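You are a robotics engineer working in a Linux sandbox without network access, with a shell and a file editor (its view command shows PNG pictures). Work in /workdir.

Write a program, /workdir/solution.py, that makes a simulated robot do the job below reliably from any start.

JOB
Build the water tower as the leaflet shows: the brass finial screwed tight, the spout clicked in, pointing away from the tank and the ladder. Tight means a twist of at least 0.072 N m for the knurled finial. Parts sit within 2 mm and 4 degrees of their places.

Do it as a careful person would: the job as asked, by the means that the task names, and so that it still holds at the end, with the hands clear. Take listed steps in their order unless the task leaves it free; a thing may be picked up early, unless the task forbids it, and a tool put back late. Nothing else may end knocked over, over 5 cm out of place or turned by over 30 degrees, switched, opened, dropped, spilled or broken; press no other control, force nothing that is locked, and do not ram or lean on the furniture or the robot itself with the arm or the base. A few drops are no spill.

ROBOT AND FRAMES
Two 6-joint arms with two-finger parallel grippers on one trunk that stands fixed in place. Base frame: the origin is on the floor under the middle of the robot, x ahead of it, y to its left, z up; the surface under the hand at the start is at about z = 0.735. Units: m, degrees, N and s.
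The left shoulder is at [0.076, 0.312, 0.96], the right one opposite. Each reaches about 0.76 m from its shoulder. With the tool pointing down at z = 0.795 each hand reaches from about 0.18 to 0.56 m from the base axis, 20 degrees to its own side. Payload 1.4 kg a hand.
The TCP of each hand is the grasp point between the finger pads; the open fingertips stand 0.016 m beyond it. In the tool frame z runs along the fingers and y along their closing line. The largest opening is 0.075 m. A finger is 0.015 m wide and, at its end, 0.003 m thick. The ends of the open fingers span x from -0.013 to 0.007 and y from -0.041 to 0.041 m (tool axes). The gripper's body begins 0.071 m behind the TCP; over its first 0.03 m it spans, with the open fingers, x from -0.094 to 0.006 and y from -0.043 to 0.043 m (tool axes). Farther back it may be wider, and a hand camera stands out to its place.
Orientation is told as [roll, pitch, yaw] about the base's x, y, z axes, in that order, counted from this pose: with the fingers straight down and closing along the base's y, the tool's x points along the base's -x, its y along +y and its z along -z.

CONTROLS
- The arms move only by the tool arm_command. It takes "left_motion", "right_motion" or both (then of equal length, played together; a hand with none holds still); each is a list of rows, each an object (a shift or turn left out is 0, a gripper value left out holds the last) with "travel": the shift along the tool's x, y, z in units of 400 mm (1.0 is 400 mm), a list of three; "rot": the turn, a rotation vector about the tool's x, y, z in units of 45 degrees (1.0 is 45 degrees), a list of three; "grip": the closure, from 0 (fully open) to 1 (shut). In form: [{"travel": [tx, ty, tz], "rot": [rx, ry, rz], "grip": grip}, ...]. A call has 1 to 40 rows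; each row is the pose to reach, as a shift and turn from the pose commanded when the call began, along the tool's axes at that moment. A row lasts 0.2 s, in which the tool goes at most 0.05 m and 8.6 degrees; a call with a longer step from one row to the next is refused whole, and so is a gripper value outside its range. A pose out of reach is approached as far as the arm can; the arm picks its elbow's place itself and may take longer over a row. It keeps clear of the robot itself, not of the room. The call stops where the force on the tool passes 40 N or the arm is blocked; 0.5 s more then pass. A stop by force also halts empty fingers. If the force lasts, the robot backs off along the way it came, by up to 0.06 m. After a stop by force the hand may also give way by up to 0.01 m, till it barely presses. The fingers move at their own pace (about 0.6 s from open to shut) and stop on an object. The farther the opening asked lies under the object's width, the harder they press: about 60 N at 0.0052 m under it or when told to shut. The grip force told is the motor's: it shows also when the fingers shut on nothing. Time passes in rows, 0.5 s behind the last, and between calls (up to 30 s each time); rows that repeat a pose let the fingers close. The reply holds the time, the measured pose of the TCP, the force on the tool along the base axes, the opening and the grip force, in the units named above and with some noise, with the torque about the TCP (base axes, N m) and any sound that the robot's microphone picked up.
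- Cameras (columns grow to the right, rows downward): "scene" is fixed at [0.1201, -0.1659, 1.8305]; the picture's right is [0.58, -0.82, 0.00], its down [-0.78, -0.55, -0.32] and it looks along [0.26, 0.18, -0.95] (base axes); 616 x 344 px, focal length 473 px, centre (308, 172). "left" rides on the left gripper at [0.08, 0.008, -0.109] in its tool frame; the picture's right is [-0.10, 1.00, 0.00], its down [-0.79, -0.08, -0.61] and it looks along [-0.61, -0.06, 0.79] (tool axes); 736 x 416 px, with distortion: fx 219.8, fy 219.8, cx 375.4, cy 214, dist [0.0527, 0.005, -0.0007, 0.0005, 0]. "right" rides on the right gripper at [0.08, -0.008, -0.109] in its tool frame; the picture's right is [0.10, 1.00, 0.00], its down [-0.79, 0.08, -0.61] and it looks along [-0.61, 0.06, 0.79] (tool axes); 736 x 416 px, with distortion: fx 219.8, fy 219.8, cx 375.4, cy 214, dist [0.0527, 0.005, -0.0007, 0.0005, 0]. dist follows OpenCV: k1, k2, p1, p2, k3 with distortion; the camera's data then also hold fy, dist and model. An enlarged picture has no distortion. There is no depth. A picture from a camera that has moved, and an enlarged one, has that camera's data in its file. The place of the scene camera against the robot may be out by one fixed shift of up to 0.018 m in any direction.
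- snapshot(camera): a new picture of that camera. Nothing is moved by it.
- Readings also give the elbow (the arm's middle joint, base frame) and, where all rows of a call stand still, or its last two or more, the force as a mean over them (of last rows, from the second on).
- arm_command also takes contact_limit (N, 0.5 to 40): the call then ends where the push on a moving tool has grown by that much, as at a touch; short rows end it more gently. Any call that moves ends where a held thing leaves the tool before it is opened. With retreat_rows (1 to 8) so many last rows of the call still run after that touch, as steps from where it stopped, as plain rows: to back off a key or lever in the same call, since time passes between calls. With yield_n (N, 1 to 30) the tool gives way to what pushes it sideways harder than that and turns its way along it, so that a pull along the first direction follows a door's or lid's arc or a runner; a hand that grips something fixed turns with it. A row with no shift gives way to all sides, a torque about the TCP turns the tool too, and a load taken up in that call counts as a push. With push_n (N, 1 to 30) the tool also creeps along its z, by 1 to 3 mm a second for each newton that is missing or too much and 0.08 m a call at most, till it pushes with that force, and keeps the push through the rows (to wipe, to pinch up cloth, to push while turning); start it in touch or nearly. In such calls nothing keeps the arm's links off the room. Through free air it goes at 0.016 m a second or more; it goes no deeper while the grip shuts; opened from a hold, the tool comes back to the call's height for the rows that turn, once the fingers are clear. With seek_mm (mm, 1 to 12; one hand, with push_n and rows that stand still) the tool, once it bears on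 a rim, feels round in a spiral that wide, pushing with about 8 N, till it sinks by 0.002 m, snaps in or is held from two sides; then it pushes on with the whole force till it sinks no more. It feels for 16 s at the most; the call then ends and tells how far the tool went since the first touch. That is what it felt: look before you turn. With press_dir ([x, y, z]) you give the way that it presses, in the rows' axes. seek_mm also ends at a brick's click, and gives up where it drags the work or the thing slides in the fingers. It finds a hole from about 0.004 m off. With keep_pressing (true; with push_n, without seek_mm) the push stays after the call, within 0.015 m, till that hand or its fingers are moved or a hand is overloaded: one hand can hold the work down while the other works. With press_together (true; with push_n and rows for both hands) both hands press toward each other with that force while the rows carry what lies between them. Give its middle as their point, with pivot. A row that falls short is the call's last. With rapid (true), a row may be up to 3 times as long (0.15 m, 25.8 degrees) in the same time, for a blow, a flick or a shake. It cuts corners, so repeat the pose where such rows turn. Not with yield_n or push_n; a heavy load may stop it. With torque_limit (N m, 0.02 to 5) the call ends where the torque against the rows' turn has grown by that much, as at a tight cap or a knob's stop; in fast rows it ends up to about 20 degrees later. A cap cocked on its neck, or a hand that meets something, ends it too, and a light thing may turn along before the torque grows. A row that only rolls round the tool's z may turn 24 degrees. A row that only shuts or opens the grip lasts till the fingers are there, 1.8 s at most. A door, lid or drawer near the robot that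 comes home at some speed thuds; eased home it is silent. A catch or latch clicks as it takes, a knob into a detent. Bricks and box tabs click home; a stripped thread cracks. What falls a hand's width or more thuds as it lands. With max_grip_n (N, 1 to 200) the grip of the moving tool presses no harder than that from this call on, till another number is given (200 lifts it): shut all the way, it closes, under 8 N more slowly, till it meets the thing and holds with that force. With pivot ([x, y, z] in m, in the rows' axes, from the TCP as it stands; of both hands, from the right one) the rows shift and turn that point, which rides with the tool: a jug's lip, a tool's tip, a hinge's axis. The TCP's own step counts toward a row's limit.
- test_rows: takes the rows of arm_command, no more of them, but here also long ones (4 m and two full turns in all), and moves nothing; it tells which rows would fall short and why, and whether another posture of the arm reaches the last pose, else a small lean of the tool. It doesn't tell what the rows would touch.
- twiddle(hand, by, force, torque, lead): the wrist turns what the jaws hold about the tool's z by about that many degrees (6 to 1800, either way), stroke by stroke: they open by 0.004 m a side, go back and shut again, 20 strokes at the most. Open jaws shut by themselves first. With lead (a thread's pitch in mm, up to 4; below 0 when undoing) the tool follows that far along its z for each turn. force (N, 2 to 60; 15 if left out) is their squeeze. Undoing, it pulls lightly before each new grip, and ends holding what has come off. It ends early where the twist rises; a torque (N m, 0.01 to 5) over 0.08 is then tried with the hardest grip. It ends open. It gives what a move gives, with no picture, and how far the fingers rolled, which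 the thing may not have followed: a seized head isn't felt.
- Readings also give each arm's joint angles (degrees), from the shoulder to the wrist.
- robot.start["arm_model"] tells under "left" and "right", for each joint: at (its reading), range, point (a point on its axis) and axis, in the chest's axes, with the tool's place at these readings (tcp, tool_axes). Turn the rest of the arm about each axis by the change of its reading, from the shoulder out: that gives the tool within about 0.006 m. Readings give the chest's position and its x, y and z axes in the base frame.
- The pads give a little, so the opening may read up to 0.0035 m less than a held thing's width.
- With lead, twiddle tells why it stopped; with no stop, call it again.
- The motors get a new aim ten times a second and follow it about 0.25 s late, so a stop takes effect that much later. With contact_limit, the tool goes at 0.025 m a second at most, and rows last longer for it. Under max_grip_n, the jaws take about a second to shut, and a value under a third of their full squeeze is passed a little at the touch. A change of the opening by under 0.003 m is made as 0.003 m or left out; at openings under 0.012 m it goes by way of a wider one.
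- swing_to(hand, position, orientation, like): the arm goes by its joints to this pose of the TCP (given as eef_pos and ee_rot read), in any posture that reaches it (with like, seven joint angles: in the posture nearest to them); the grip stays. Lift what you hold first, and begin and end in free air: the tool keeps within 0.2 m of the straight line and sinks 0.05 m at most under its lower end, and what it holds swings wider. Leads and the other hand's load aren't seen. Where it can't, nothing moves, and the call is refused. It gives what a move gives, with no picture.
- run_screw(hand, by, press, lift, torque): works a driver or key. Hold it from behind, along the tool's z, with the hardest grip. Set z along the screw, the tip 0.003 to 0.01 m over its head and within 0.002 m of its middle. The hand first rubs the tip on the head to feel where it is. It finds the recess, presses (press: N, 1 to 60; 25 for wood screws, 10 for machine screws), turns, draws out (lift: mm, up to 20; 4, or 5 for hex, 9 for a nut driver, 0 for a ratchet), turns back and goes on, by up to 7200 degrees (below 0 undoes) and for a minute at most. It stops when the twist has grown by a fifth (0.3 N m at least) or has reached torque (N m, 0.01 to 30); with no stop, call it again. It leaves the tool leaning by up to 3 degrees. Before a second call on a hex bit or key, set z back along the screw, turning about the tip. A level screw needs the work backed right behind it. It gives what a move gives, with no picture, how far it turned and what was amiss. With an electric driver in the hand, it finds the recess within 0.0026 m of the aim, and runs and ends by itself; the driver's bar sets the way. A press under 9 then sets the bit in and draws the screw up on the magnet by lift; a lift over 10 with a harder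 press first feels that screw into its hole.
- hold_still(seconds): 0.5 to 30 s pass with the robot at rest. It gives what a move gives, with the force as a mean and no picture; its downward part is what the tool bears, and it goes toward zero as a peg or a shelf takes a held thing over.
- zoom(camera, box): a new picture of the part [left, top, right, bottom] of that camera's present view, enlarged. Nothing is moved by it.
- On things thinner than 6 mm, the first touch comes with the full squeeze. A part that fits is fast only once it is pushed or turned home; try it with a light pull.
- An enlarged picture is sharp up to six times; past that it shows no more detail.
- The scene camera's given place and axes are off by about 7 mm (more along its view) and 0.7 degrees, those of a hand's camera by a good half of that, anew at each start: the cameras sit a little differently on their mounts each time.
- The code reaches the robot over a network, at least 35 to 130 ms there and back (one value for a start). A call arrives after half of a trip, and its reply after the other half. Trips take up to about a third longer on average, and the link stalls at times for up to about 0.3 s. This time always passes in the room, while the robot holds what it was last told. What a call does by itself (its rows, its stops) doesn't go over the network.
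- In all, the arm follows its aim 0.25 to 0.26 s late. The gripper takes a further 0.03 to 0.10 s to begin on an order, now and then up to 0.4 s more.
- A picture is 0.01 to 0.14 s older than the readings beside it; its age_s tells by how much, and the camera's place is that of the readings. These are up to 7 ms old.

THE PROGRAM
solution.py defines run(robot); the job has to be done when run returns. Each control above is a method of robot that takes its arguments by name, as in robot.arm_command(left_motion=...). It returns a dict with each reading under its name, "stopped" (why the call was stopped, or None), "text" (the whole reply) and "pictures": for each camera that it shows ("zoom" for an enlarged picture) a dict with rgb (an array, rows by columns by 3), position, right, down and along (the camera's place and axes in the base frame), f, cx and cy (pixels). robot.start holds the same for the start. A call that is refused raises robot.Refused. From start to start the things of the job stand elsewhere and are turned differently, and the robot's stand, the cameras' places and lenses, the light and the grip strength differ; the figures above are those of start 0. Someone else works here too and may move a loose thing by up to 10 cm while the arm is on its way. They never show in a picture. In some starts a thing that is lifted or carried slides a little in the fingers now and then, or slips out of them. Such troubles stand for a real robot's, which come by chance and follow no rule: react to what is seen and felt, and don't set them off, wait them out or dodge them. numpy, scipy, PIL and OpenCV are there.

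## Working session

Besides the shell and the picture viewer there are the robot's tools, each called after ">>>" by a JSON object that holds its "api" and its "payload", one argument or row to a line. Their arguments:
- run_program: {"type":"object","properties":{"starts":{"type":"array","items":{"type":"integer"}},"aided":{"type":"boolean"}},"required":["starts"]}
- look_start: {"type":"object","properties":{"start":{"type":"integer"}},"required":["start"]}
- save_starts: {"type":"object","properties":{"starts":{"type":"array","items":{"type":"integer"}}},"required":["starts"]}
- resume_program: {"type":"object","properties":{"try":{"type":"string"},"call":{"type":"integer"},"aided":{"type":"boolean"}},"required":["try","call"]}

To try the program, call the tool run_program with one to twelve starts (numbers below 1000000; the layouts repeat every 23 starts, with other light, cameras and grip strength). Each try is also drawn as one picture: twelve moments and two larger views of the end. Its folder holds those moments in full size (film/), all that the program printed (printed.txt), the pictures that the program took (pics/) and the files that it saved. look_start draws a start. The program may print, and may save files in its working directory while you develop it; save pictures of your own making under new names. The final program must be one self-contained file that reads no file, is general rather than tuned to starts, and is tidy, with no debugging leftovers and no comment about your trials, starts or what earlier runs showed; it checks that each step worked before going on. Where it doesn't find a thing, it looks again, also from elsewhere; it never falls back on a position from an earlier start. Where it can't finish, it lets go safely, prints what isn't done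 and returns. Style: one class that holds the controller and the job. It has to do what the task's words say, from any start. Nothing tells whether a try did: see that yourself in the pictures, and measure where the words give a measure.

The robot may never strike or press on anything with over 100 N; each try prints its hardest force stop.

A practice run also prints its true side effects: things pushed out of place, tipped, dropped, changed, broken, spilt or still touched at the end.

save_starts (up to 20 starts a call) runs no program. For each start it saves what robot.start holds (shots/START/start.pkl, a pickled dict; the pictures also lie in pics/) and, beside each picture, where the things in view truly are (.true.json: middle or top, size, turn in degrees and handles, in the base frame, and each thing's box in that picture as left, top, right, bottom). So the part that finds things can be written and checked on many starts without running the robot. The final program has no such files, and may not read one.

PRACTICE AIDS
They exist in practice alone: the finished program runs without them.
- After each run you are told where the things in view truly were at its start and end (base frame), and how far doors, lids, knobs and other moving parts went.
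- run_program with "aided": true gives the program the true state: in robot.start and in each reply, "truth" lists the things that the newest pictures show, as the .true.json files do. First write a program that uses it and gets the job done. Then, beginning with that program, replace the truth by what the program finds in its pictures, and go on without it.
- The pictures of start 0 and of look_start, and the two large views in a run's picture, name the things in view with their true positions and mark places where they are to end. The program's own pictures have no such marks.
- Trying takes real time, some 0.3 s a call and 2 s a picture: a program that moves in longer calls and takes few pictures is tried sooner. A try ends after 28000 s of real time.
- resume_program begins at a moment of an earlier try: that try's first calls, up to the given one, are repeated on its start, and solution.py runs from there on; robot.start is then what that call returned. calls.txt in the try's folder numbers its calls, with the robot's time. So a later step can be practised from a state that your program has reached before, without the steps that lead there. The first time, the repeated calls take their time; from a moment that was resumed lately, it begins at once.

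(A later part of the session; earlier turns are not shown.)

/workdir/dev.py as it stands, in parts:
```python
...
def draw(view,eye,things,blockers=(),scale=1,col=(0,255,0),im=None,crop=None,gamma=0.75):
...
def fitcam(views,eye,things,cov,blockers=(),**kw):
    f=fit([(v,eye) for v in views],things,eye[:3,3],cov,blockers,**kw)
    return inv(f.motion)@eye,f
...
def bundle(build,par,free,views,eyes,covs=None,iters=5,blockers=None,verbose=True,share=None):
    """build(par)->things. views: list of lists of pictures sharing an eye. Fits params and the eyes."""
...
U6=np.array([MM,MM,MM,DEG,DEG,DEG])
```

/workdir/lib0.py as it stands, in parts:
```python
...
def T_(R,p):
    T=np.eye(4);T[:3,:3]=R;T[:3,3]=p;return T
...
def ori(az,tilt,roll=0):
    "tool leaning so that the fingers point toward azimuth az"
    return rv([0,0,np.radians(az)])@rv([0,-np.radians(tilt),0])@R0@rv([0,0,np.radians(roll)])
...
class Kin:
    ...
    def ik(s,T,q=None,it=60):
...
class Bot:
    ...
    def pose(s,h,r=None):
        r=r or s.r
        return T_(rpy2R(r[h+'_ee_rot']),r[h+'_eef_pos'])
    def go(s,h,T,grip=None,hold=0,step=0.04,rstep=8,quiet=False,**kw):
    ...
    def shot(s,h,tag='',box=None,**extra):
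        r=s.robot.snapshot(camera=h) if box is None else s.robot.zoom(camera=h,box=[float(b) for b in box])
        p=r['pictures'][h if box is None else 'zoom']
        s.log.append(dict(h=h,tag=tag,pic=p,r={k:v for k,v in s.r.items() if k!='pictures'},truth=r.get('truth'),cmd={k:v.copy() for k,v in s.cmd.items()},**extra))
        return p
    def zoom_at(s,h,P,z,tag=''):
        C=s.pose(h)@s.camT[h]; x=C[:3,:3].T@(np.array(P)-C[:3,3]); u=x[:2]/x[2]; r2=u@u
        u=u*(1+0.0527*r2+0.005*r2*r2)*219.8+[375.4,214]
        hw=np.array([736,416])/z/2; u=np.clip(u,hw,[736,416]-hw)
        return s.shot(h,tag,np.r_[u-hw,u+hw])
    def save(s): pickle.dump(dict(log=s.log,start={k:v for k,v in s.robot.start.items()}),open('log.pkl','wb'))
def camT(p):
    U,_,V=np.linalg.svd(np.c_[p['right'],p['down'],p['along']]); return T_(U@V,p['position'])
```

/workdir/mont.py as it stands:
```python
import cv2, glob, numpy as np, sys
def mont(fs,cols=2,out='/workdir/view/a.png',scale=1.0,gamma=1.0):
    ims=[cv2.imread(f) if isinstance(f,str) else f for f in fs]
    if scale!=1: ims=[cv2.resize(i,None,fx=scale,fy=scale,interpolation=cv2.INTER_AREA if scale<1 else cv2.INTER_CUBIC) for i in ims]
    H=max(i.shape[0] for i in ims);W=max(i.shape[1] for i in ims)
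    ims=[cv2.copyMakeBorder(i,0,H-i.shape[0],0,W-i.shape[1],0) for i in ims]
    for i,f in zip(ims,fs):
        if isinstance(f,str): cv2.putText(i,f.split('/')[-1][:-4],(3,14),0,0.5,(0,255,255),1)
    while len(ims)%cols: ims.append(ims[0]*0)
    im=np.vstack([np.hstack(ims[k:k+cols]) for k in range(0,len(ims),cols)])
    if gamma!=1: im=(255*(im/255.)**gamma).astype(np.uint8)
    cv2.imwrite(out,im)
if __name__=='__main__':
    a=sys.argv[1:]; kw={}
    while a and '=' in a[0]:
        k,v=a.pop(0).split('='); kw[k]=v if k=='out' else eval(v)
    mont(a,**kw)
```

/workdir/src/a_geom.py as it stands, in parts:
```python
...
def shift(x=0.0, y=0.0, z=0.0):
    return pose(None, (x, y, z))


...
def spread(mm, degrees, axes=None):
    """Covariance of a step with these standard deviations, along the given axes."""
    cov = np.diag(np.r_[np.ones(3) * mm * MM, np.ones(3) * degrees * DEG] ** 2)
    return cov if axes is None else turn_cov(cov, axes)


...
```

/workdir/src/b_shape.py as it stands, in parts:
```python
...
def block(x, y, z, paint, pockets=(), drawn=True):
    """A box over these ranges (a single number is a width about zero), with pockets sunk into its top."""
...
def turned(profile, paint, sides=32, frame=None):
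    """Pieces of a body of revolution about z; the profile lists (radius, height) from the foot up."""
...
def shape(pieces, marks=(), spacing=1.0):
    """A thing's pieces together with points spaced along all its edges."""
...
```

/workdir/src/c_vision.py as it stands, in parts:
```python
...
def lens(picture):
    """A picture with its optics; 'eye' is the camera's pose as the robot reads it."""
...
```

View /workdir/view/a.png

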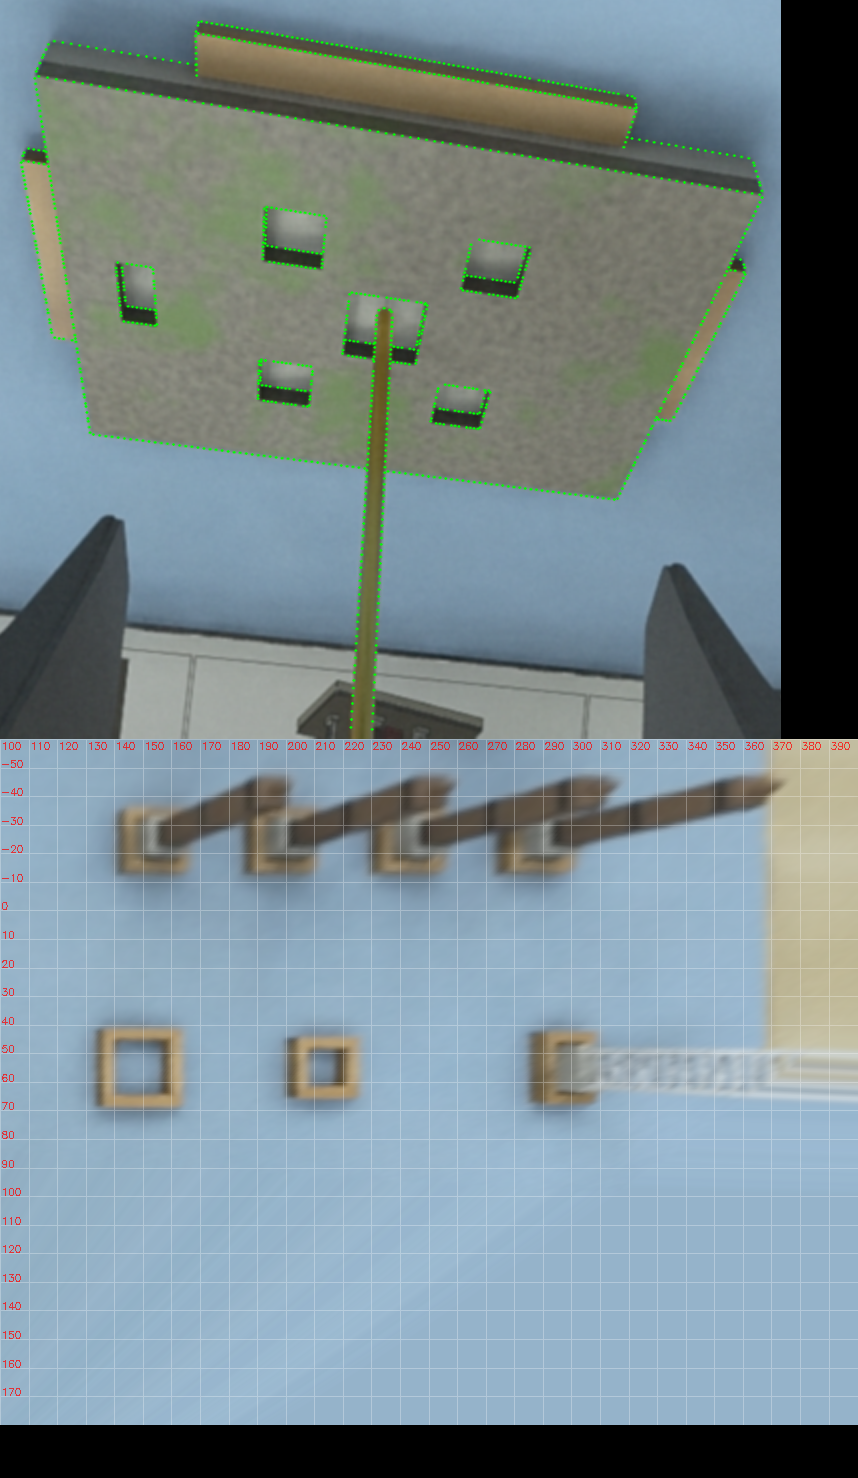

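```bash
cd /workdir; cat > solution.py <<'E'
import sys; sys.path.insert(0,'/workdir')
from lib0 import *
def run(robot):
    b=Bot(robot); rng=np.random.default_rng(1)
    B=np.array((0.415,-0.12,0.756))
    # gripper views
    b.go('right',T_(ori(90,60),(0.33,-0.06,1.0)))
    b.go('left',T_(ori(-90,40),(0.33,0.07,1.03)))
    for h in('left','right'):
        for g in (0,0.5,1):
            b.go(h,b.cmd[h],grip=g,hold=1); b.zoom_at(h,(b.pose(h)@[0,0,-0.01,1])[:3],3.5,'own'); b.zoom_at(h,(b.pose(h)@[-0.02,0,-0.04,1])[:3],1.3,'own')
        b.go(h,b.cmd[h],grip=0,hold=1)
    for az,tl in((0,0),(90,0),(-80,0),(0,45)):
        b.go('right',T_(ori(az,tl),(0.3,-0.13,0.93)),hold=1)
        b.zoom_at('left',(0.3,-0.13,1.03),1.3,'other'); b.zoom_at('left',(0.3,-0.13,0.97),2.6,'other')
    b.go('left',T_(ori(0,10),(0.28,0.3,0.97)))
    for h,other in(('right','left'),('left','right')):
        n=0
        while n<36:
            az=rng.uniform(-75,85) if h=='right' else rng.uniform(-110,20)
            p=np.array([rng.uniform(0.3,0.52),rng.uniform(-0.3,0.0) if h=='right' else rng.uniform(-0.13,0.2),rng.uniform(0.92,0.99)])
            R=ori(az,rng.uniform(0,55),rng.uniform(-15,15)); T=T_(R,p)
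            C=T@b.camT[h]; x=C[:3,:3].T@(B-C[:3,3])
            if x[2]<0.1 or abs(x[0]/x[2])>0.8 or not -0.65<x[1]/x[2]<-0.15: continue
            q,e=b.kin[h].ik(T)
            if e>1e-4 or (np.minimum(q-b.kin[h].lim[:,0],b.kin[h].lim[:,1]-q)<0.1).any(): continue
            q0=np.radians(np.array(b.r[h+'_joint angles'])[J])
            if np.abs(q-q0).max()>1.3: continue
            b.go(h,T,hold=1); b.shot(h,'cal'); b.zoom_at(h,B,1.8,'calz'); n+=1
        if h=='right':
            b.go(h,T_(ori(20,30),(0.42,-0.2,0.9)),hold=1)
            for ax in range(3):
                for k,d in enumerate([1,1,1,1,-1,-1,-1,-1,-0.3,-0.3,-0.3,0.3,0.3,0.3]):
                    T=b.cmd[h].copy(); T[ax,3]+=d*0.001; b.go(h,T)
                    print(ax,d,np.round((b.pose(h)[:3,3]-T[:3,3])*1000,1),b.r[h+'_ee_rot'],b.r[h+'_wrist_force'])
                    if k%2 and ax!=1: b.zoom_at(h,B,2,'small')
            b.go(h,T_(ori(0,10),(0.28,-0.4,0.95)))
    b.save()
E
```

```text
(no output)
```

>>> {"api": "run_program", "payload": {
  "starts": [0]
}}

```text
start 0: the program ran to its end; ended at 212 s after 309 calls; force stops 0; side effects: none; picture: runs/006_start0/film.png
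truly, at the start (base frame, m): boarded pipe shaft middle [0.502, 0.147, 0.775], turned -24.0 degrees; timber leg middle [0.44, 0.17, 0.778], turned -90.0 degrees; timber leg middle [0.44, 0.125, 0.778], turned -90.0 degrees; timber leg middle [0.44, 0.08, 0.778], turned -90.0 degrees; timber leg middle [0.44, 0.035, 0.778], turned -90.0 degrees; plank deck middle [0.339, -0.325, 0.751], turned 97.0 degrees; stave tank middle [0.422, -0.277, 0.769], turned -109.0 degrees; conical roof middle [0.476, -0.421, 0.754], turned 127.0 degrees; ladder middle [0.36, 0.18, 0.79], turned -90.0 degrees; knurled finial middle [0.255, -0.334, 0.751], turned 12.0 degrees; filler spout middle [0.247, 0.075, 0.75], turned -61.0 degrees; tower base middle [0.415, -0.12, 0.822], turned -90.0 degrees; blue project board middle [0.51, -0.12, 0.742], turned -90.0 degrees; blue plug middle [0.52, 0.574, 0.741], turned 180.0 degrees; blue lead middle [0.54, 0.421, 0.737]; water tower leaflet middle [0.667, -0.12, 0.877], turned -90.0 degrees
truly, at the end (base frame, m): boarded pipe shaft middle [0.502, 0.147, 0.775], turned -24.0 degrees; timber leg middle [0.44, 0.17, 0.778], turned -90.0 degrees; timber leg middle [0.44, 0.125, 0.778], turned -90.0 degrees; timber leg middle [0.44, 0.08, 0.778], turned -90.0 degrees; timber leg middle [0.44, 0.035, 0.778], turned -90.0 degrees; plank deck middle [0.339, -0.325, 0.751], turned 97.0 degrees; stave tank middle [0.422, -0.277, 0.769], turned -109.0 degrees; conical roof middle [0.476, -0.421, 0.754], turned 127.0 degrees; ladder middle [0.36, 0.18, 0.79], turned -90.0 degrees; knurled finial middle [0.255, -0.334, 0.751], turned 12.0 degrees; filler spout middle [0.247, 0.075, 0.75], turned -61.0 degrees; tower base middle [0.415, -0.12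, 0.822], turned -90.0 degrees; blue project board middle [0.51, -0.12, 0.742], turned -90.0 degrees; water tower leaflet middle [0.667, -0.12, 0.877], turned -90.0 degrees; green club t-shirt middle [0.383, -0.78, 0.765], its own corners (two of the hem, then the upper outer ends) [[0.306, -0.759, 0.737], [0.372, -0.809, 0.74], [0.371, -0.866, 0.736], [0.328, -0.691, 0.736]], the middle of its top edge [0.482, -0.805, 0.744], 18% lying open
0 1 [-1.3  1.  -0.1] [0.1, -29.9, 20.4] [-2.6, -1.1, -0.5]
0 1 [-1.7  0.1  0.1] [0.1, -29.9, 20.3] [-2.8, -1.4, 0.3]
0 1 [-1.8  0.8  0.1] [0.1, -30.0, 20.3] [-2.8, -1.4, -0.5]
0 1 [-1.   0.4 -0.1] [0.1, -30.0, 20.2] [-4.1, -0.6, 0.7]
0 -1 [-0.2  0.7  0. ] [0.1, -30.0, 20.3] [1.1, 0.5, 0.6]
0 -1 [-0.3  0.6 -0.6] [0.1, -29.9, 20.3] [4.0, 0.2, 0.3]
0 -1 [ 0.8  0.3 -0.5] [0.1, -29.9, 20.2] [2.2, 1.3, -1.4]
0 -1 [-0.6  0.1 -0.7] [0.1, -29.8, 20.3] [4.1, 0.8, -0.1]
0 -0.3 [-0.3  0.1 -0.8] [0.1, -29.8, 20.3] [3.2, 0.7, 0.4]
0 -0.3 [-0.1  0.1 -0.8] [0.1, -29.8, 20.3] [3.2, 0.5, 0.3]
0 -0.3 [-0.1  0.9 -1. ] [0.1, -29.8, 20.3] [-0.3, -0.5, -1.6]
0 0.3 [-0.3  0.9 -0.8] [0.2, -29.8, 20.3] [0.8, 0.8, -0.3]
0 0.3 [-0.6  0.9 -0.8] [0.2, -29.8, 20.3] [0.4, 0.4, -0.3]
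0 0.3 [-0.9  0.9 -0.8] [0.2, -29.8, 20.3] [0.8, 0.7, -0.3]
1 1 [-0.8  0.6 -0.4] [0.1, -29.8, 20.3] [-0.3, -0.6, -1.0]
1 1 [-1.1  0.6 -0.3] [0.2, -29.8, 20.4] [-1.4, -1.1, -1.4]
1 1 [-0.2  0.7  0.5] [0.1, -30.0, 20.4] [-2.2, -1.5, 0.3]
1 1 [-0.2  0.2  0.8] [0.2, -30.0, 20.4] [-3.4, -0.5, 0.2]
1 -1 [0.  0.7 0.7] [0.2, -30.1, 20.3] [0.0, 0.2, 1.9]
1 -1 [-0.2  0.5 -0.1] [0.2, -30.0, 20.1] [-1.4, 0.1, 0.5]
1 -1 [ 0.1  0.3 -0.1] [0.2, -30.0, 19.9] [-1.1, 0.3, -0.5]
1 -1 [0.2 0.7 0. ] [0.2, -30.0, 19.9] [0.0, 1.5, -0.4]
1 -0.3 [0.3 0.6 0. ] [0.2, -30.0, 19.8] [0.1, 0.9, -0.4]
1 -0.3 [0.3 0.9 0. ] [0.2, -30.0, 19.8] [0.5, 0.9, -0.5]
1 -0.3 [0.8 0.6 0.3] [0.2, -30.0, 19.7] [-1.3, -0.1, -1.0]
1 0.3 [0.7 0.6 0.4] [0.2, -30.0, 19.8] [-1.1, -0.1, -1.2]
1 0.3 [ 0.9 -0.1  0.2] [0.2, -30.0, 19.7] [-2.5, 0.3, -0.6]
1 0.3 [ 1.  -0.5  0.3] [0.2, -30.0, 19.7] [-2.3, -0.2, -0.6]
2 1 [ 1.  -0.2 -0.4] [0.2, -30.1, 19.8] [-0.2, -0.3, -2.0]
2 1 [1.3 0.7 0. ] [0.2, -30.1, 19.8] [-0.6, -0.2, -2.0]
2 1 [ 0.9  0.4 -0.1] [0.2, -30.1, 19.8] [0.8, 0.0, -2.6]
2 1 [ 1.   0.7 -0.4] [0.2, -30.1, 19.8] [-0.4, 0.3, -2.9]
2 -1 [0.9 0.9 0.3] [0.2, -30.0, 19.9] [0.0, 0.2, -0.2]
2 -1 [0.8 0.9 0.7] [0.2, -30.0, 19.9] [1.3, 0.3, 1.9]
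2 -1 [-0.2  0.9  0.8] [0.2, -29.9, 19.9] [1.7, 0.7, 1.3]
2 -1 [-0.3  0.9  1. ] [0.2, -29.9, 19.9] [1.8, 0.6, 1.3]
2 -0.3 [0.3 0.4 0.8] [0.2, -30.0, 19.9] [0.2, -0.1, 1.0]
2 -0.3 [0.2 0.4 1.1] [0.2, -29.9, 19.9] [-1.9, -0.9, 1.4]
2 -0.3 [-0.1  0.1  0.2] [0.2, -29.9, 19.8] [-1.4, 0.2, -0.6]
2 0.3 [-0.2  0.6 -0. ] [0.2, -30.0, 19.9] [-2.5, 0.2, -0.1]
2 0.3 [0. 0. 0.] [0.2, -30.0, 19.8] [-1.4, 0.1, -1.2]
2 0.3 [ 0.1  0.  -0.3] [0.2, -30.0, 19.8] [-1.1, -0.1, -1.8]
```

```bash
cd /workdir; cat > t2.py <<'E'
from dev import *
L=pickle.load(open('runs/006_start0/log.pkl','rb'))['log']
g=lambda l:l['pic']['rgb'][...,::-1].copy()
own=[l for l in L if l['tag']=='own']; oth=[l for l in L if l['tag']=='other']
print([(l['r'][l['h']+'_gripper_width']) for l in own])
mont([g(l) for l in own[6:12]]+[g(l) for l in oth[0:6]],cols=2,gamma=0.6)
E
python3 t2.py
```

```text
[0.075, 0.075, 0.038, 0.038, 0.0, 0.0, 0.075, 0.075, 0.038, 0.038, 0.0, 0.0]
```

View /workdir/view/a.png

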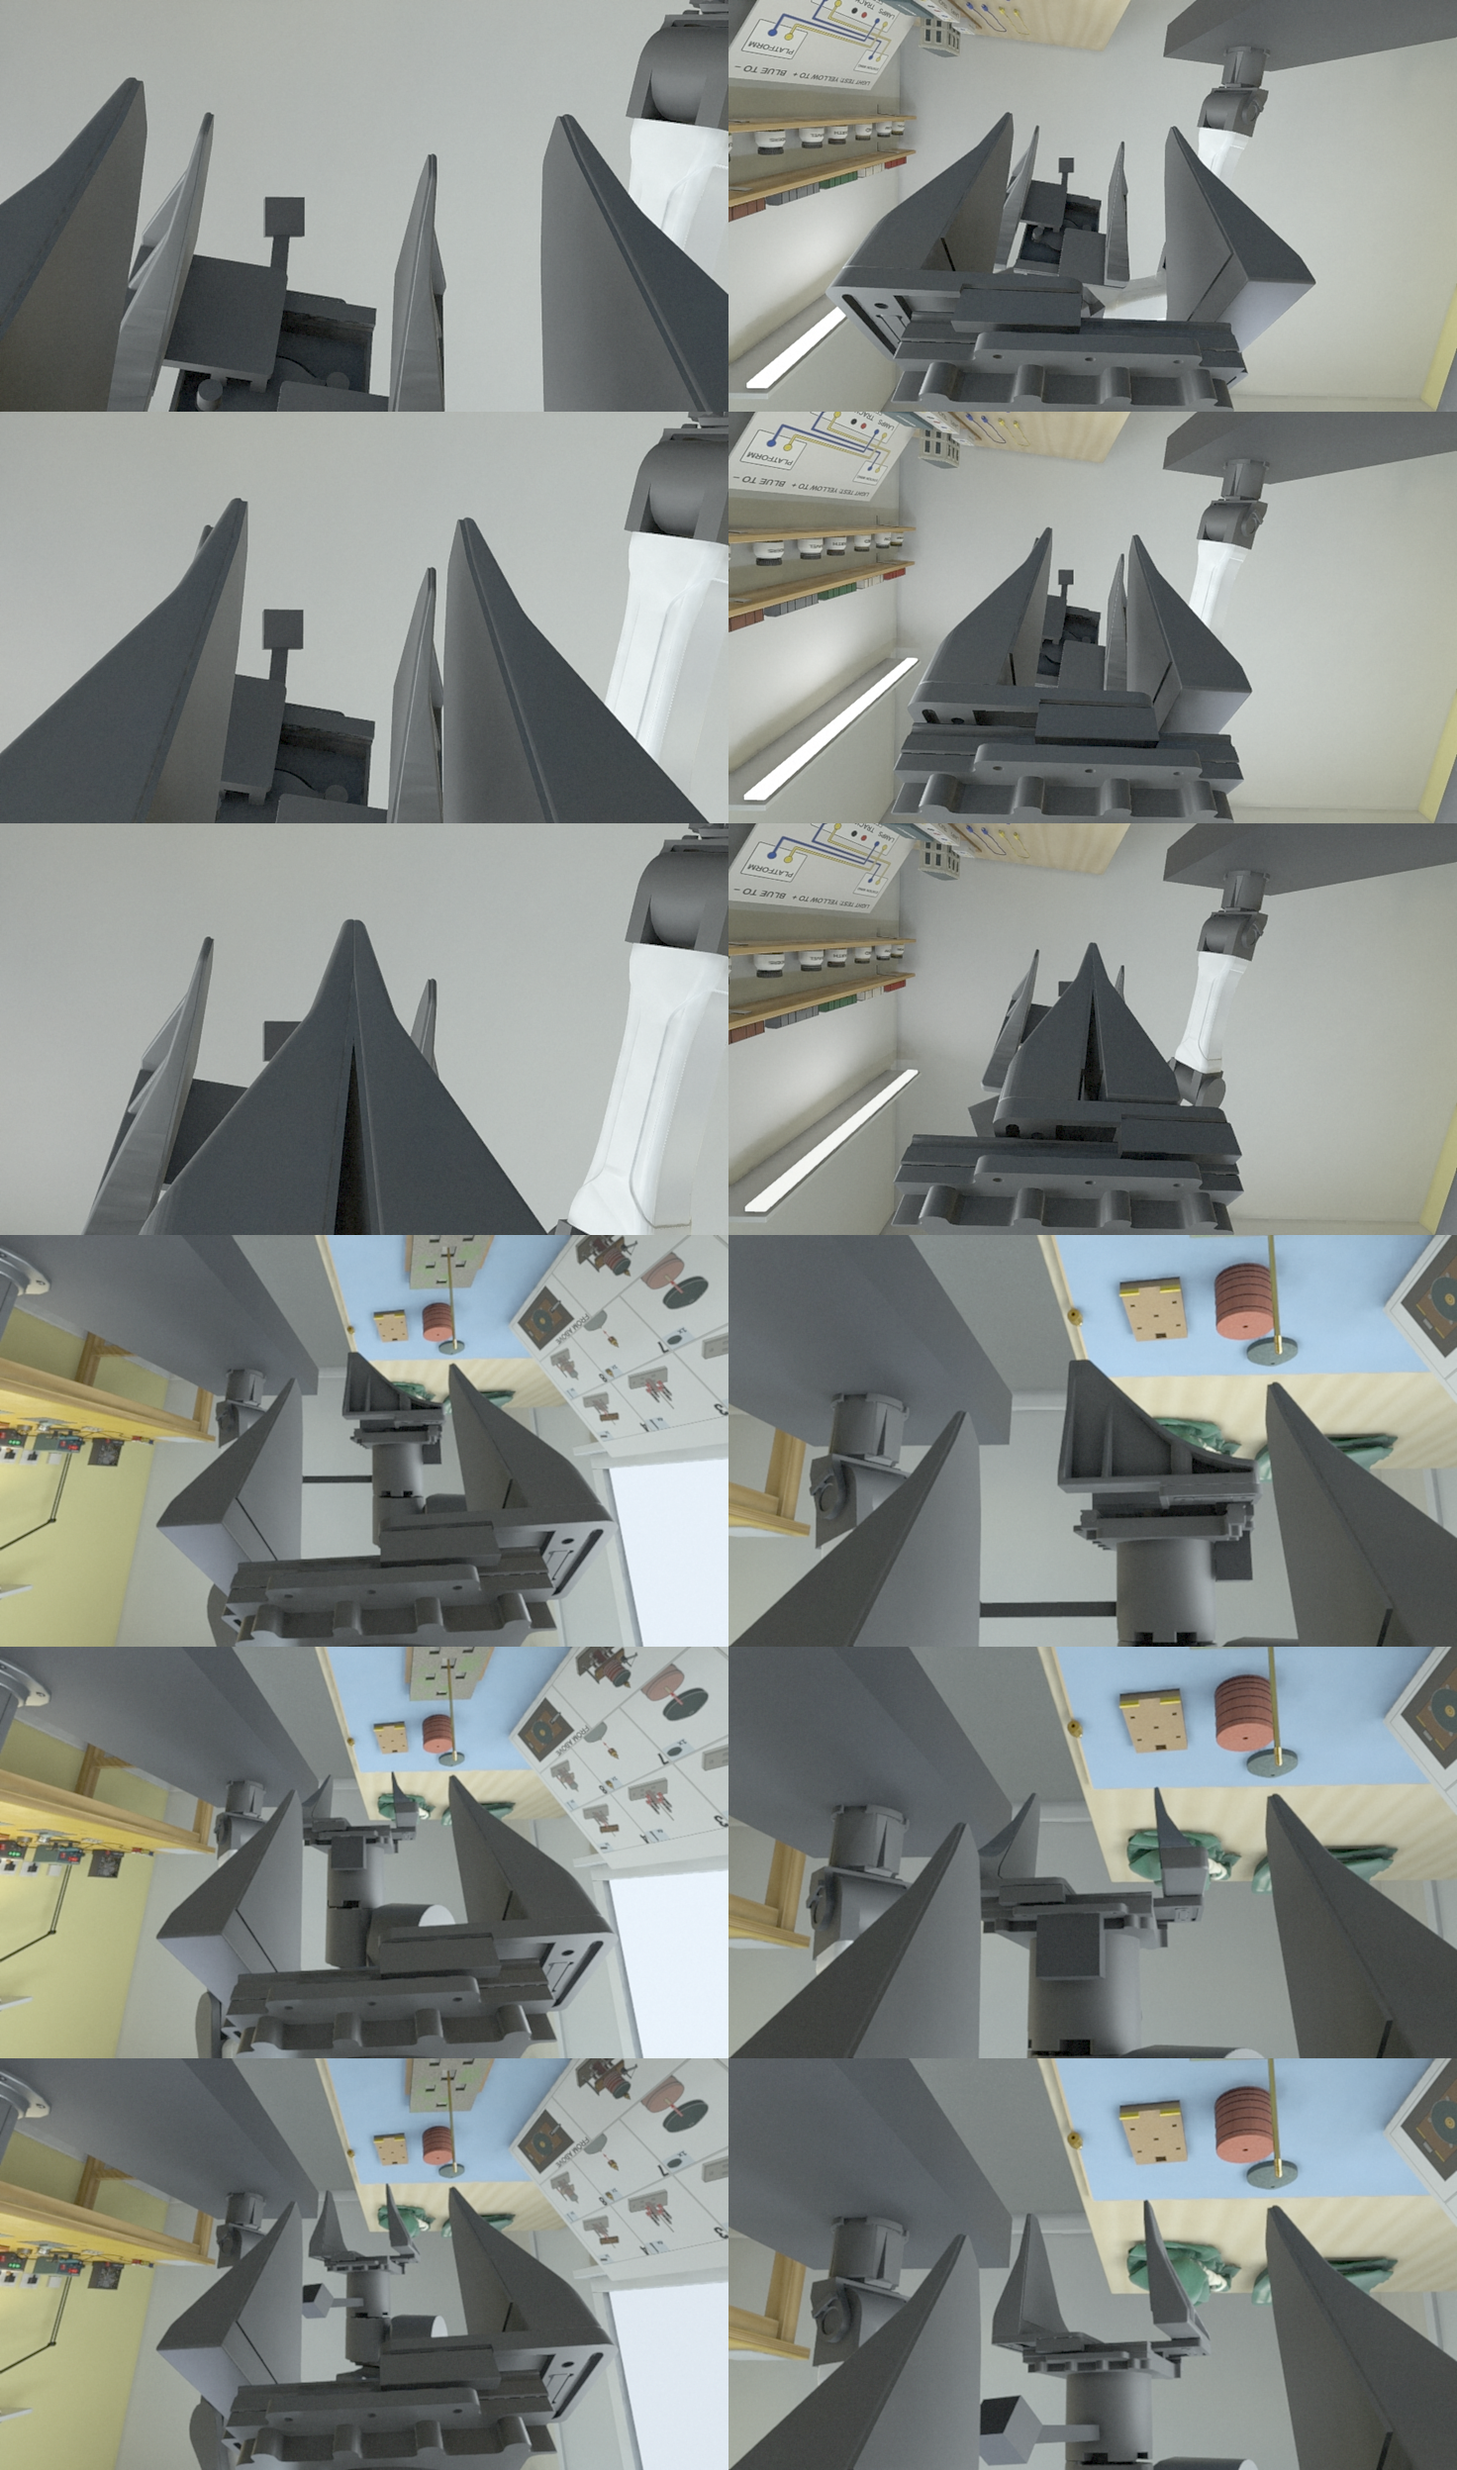

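```bash
cd /workdir; cat > t3.py <<'E'
from dev import *
D=pickle.load(open('runs/006_start0/log.pkl','rb')); L=D['log']
L5=pickle.load(open('runs/005_start0/log.pkl','rb'))['log']
B=shift(0.415,-0.12,0.744)
def basem(top=155.5,r=2):
    pk=[(sx*21,sy*23,13.5,13.5,8) for sx in(-1,1) for sy in(-1,1)]+[(0,0,18.5,18.5,8),(0,-59,16.5,8.5,8)]
    ps=[block(96,150,(0,14),'any',pk)]+turned([(r,8),(r,top-1),(r-0.8,top)],'any',16)
    for s in(-1,1):
        ps+=[block(sorted((s*48.6,s*56.6)),90,(0,5),'any'),block(48,sorted((s*75.6,s*83.6)),(0,5),'any')]
    return shape(ps)
def build(p):
    p=SimpleNamespace(**p)
    def hold(x,y,wx,wy): return block((x-wx/2-p.g-p.w,x+wx/2+p.g+p.w),(y-wy/2-p.g-p.w,y+wy/2+p.g+p.w),(0,p.h),'any',[(x,y,wx+2*p.g,wy+2*p.g,0)])
    ps=[hold(25,155+45*k,13,13) for k in range(4)]+[hold(p.x1,p.y1,18,18),hold(p.x2,p.y2,12,12),hold(-55,300,16,8)]
    leg=shape([block(13,13,(0,p.lf),'any'),block(p.lw,p.lw,(p.lf,p.lt),'any')]+turned([(p.pr,p.lt),(p.pr,p.pt),(p.pe,68)],'any',16))
    lad=shape([block(16,8,(0,p.df),'any')]+[block(sorted((s*p.d0,s*p.d1)),p.dw,(p.df,92),'any') for s in(-1,1)])
    board=shape([block((p.b0,p.b1),(p.b2,p.b3),(-0.3,0),'any')])
    return [(basem(p.top,p.r),B),(shape(ps),B),(lad,B@shift(-0.055,0.3)),(board,B)]+[(leg,B@shift(0.025,0.155+0.045*k)) for k in range(4)]
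par=dict(top=155.5,r=2,g=0.6,w=4,h=5,x1=-55,y1=150,x2=-55,y2=215,lf=10,lw=10,lt=62,pr=2,pt=66,pe=1,df=10,d0=5.5,d1=7.5,dw=3,b0=-163,b1=353,b2=-378,b3=378)
if __name__=='__main__':
    th=build(par)
    V=[[lens(L5[i]['pic']),lens(L5[i+1]['pic'])] for i in (0,2,4,6,30,32,34,36)]
    cal=[i for i,l in enumerate(L) if l['tag']=='cal']
    V+=[[lens(L[i]['pic']),lens(L[i+1]['pic'])] for i in cal[36:52:2]]
    eyes=[]
    for v in V:
        e,f=fitcam(v[:1],v[0].eye,th,spread(6,3)); e,f2=fitcam(v,e,th,spread(2,0.5)); eyes.append(e); print(gap(v[0].eye,e)/U6,round(f.share,2),round(f2.share,2))
    par,eyes=bundle(build,par,list(par),V,eyes,iters=6)
    th=build(par)
    mont([draw(V[6][1],eyes[6],th,scale=2)[150:750,300:1300],draw(V[5][1],eyes[5],th,scale=2)[200:800,400:1400]],cols=1)
E
time python3 t3.py
```

```text
[ 3.113 -5.153 -5.669  1.823 -0.007  2.354] 0.7 0.77
[ 4.347 -4.861 -4.434  0.354  0.72   3.215] 0.72 0.8
[ 7.067  2.778 -4.082  0.775  0.222  3.269] 0.65 0.71
[11.139  2.429  3.818 -0.913  1.877  2.798] 0.64 0.55
[ 7.481  6.902 -2.096  1.871  3.958  0.446] 0.73 0.68
[ 3.528 -1.464 -3.524  0.734  4.12   0.856] 0.64 0.6
[ 9.264  9.974 -1.166  2.743  3.834  0.807] 0.66 0.53
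[6.188 3.832 3.392 1.838 3.998 0.966] 0.67 0.57
[ 1.101  5.531 -6.132  1.801  4.269  1.181] 0.51 0.72
[ 2.057  4.884 -5.84   1.696  3.443  0.933] 0.59 0.59
[-6.889  7.063 -0.838  4.287  0.666  2.385] 0.62 0.61
[ 3.568  7.962 -0.823  3.853  2.196  0.673] 0.63 0.67
[11.574 11.287 -5.937  4.314  2.348  0.46 ] 0.68 0.7
[12.534 10.269 -4.928  4.641  2.109  0.801] 0.7 0.67
[ 8.843  8.853 -1.278  3.13   3.479  0.608] 0.7 0.71
[ 3.533  7.015 -3.546  2.196  4.505  0.674] 0.67 0.64
top=156.09(0.16) r=1.91(0.02) g=1.10(0.02) w=3.61(0.03) h=5.86(0.03) x1=-54.93(0.03) y1=149.94(0.04) x2=-54.94(0.05) y2=214.93(0.06) lf=11.88(0.06) lw=8.37(0.02) lt=61.96(0.05) pr=1.86(0.04) pt=65.70(0.27) pe=0.73(0.08) df=11.76(0.17) d0=5.34(0.05) d1=7.03(0.03) dw=3.05(0.06) b0=-163.68(0.07) b1=348.57(0.32) b2=-375.07(0.24) b3=379.02(0.08)
[(0.72, 0.4), (0.89, 0.3), (0.73, 0.29), (0.91, 0.23), (0.6, 0.41), (0.84, 0.27), (0.58, 0.56), (0.56, 0.49), (0.71, 0.35), (0.75, 0.32), (0.63, 0.42), (0.66, 0.43), (0.76, 0.32), (0.71, 0.38), (0.78, 0.34), (0.81, 0.4), (0.77, 0.31), (0.83, 0.35), (0.65, 0.4), (0.72, 0.34), (0.65, 0.5), (0.67, 0.5), (0.69, 0.41), (0.79, 0.43), (0.72, 0.31), (0.82, 0.24), (0.72, 0.41), (0.77, 0.36), (0.68, 0.37), (0.79, 0.3), (0.72, 0.35), (0.78, 0.34)]
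real	0m14.657s
user	0m23.569s
sys	0m0.502s
```

View /workdir/view/a.png

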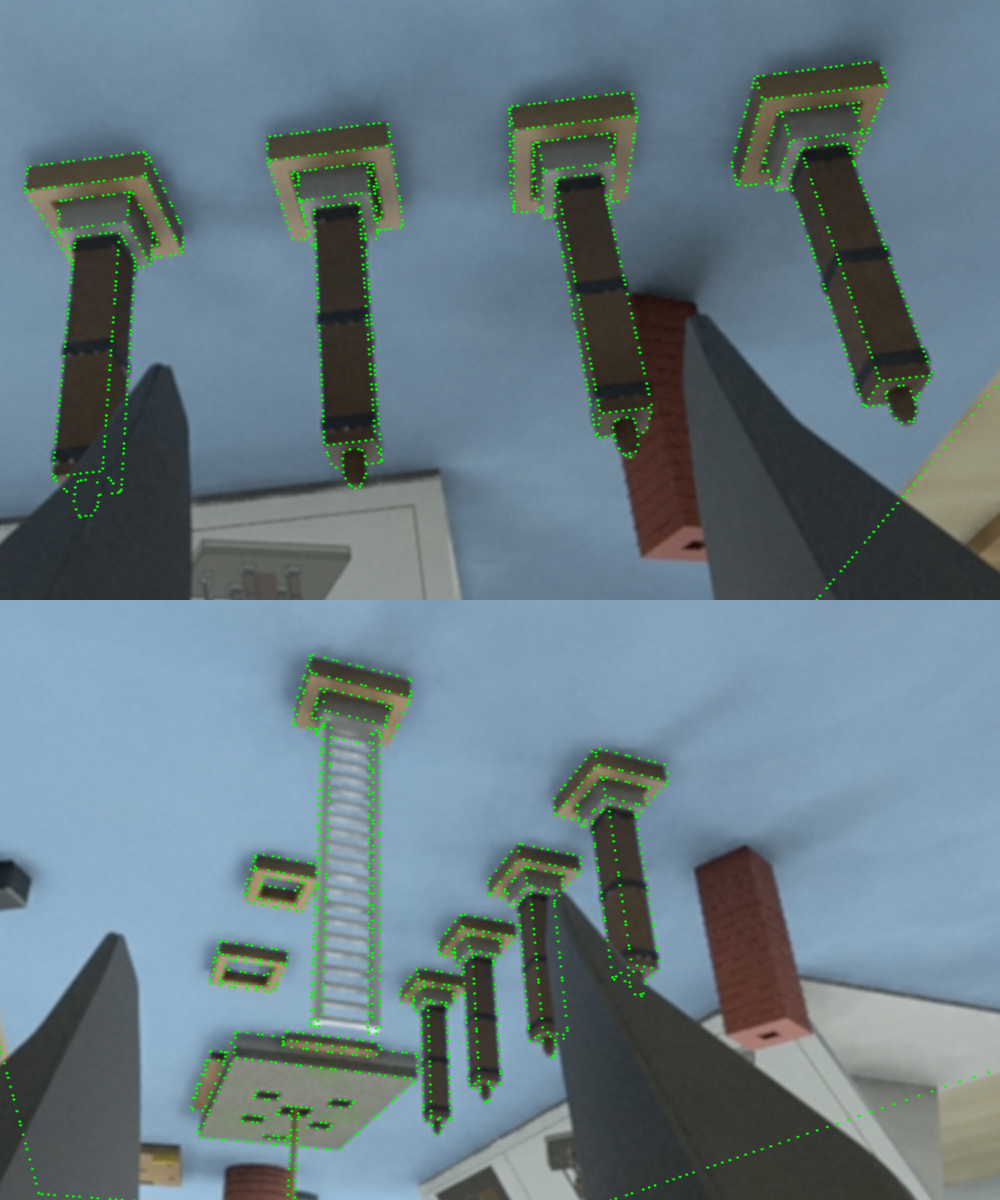

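```bash
cd /workdir; cat > t4.py <<'E'
from t3 import *
from lib0 import Kin, rpy2R, J
par.update(top=155.7,r=1.95,g=0.9,w=3.85,h=6,lf=12,lw=8.4,pr=1.9,pt=65.7,pe=0.8,df=12,d0=5.4,d1=7,dw=3,b0=-165,b1=355,b2=-380,b3=380)
th=build(par); th=th[:3]+th[4:]
out=[]
for i,l in enumerate(L):
    if l['tag'] not in('cal','small'): continue
    h=l['h']
    v=[lens(l['pic'])]+([lens(L[i+1]['pic'])] if l['tag']=='cal' else [])
    e,f=fitcam(v[:1],v[0].eye,th,spread(7,3)); e,f2=fitcam(v,e,th,spread(3,1))
    out.append(dict(h=h,tag=l['tag'],read=v[0].eye,true=e,share=f2.share,cov=f2.cov,r=l['r'],cmd=l['cmd'][h]))
    if l['tag']=='small': print(gap(v[0].eye,e)/U6,round(f2.share,2))
pickle.dump((out,D['start']['arm_model']),open('cal0.pkl','wb'))
print([round(o['share'],2) for o in out]); print(np.sqrt(np.diag(out[3]['cov']))/U6)
E
python3 t4.py; cat > t5.py <<'E'
from dev import *
from lib0 import Kin, rpy2R, J
out,am=pickle.load(open('cal0.pkl','rb'))
import matplotlib
E
python3 -c "import matplotlib" 
```

```text
[ 6.209 -2.346 -3.667  0.329 -0.129  3.511] 0.85
[ 6.232 -2.411 -3.666  0.326 -0.132  3.521] 0.86
[ 6.268 -2.553 -3.857  0.351 -0.061  3.47 ] 0.84
[ 6.311 -2.703 -4.151  0.352 -0.075  3.461] 0.86
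[ 6.305 -2.715 -4.098  0.346 -0.069  3.467] 0.82
[ 6.277 -3.099 -4.068  0.332 -0.059  3.346] 0.84
[ 6.325 -3.044 -3.982  0.324 -0.053  3.344] 0.84
[ 6.294 -2.539 -4.148  0.289 -0.071  3.406] 0.86
[ 6.43  -2.819 -4.141  0.283 -0.078  3.381] 0.85
[ 6.334 -3.04  -3.651  0.312 -0.107  3.329] 0.88
[ 6.327 -2.933 -3.774  0.307 -0.098  3.338] 0.85
[ 6.301 -2.627 -3.596  0.311 -0.115  3.386] 0.84
[ 6.372 -2.721 -3.53   0.28  -0.096  3.351] 0.86
[ 6.265 -2.398 -3.943  0.294 -0.086  3.446] 0.86
[0.85, 0.82, 0.62, 0.71, 0.73, 0.56, 0.72, 0.39, 0.76, 0.69, 0.72, 0.77, 0.72, 0.76, 0.73, 0.84, 0.76, 0.78, 0.84, 0.77, 0.81, 0.78, 0.83, 0.84, 0.79, 0.8, 0.8, 0.66, 0.71, 0.74, 0.8, 0.75, 0.64, 0.66, 0.72, 0.69, 0.85, 0.86, 0.84, 0.86, 0.82, 0.84, 0.84, 0.86, 0.85, 0.88, 0.85, 0.84, 0.86, 0.86, 0.87, 0.79, 0.71, 0.79, 0.84, 0.69, 0.82, 0.79, 0.84, 0.8, 0.8, 0.76, 0.8, 0.78, 0.82, 0.82, 0.82, 0.83, 0.77, 0.39, 0.76, 0.76, 0.79, 0.76, 0.73, 0.71, 0.82, 0.77, 0.86, 0.8, 0.83, 0.83, 0.76, 0.83, 0.85, 0.83]
[0.7   0.497 1.23  0.154 0.154 0.073]Traceback (most recent call last):
  File "<string>", line 1, in <module>
    import matplotlib
ModuleNotFoundError: No module named 'matplotlib'
```

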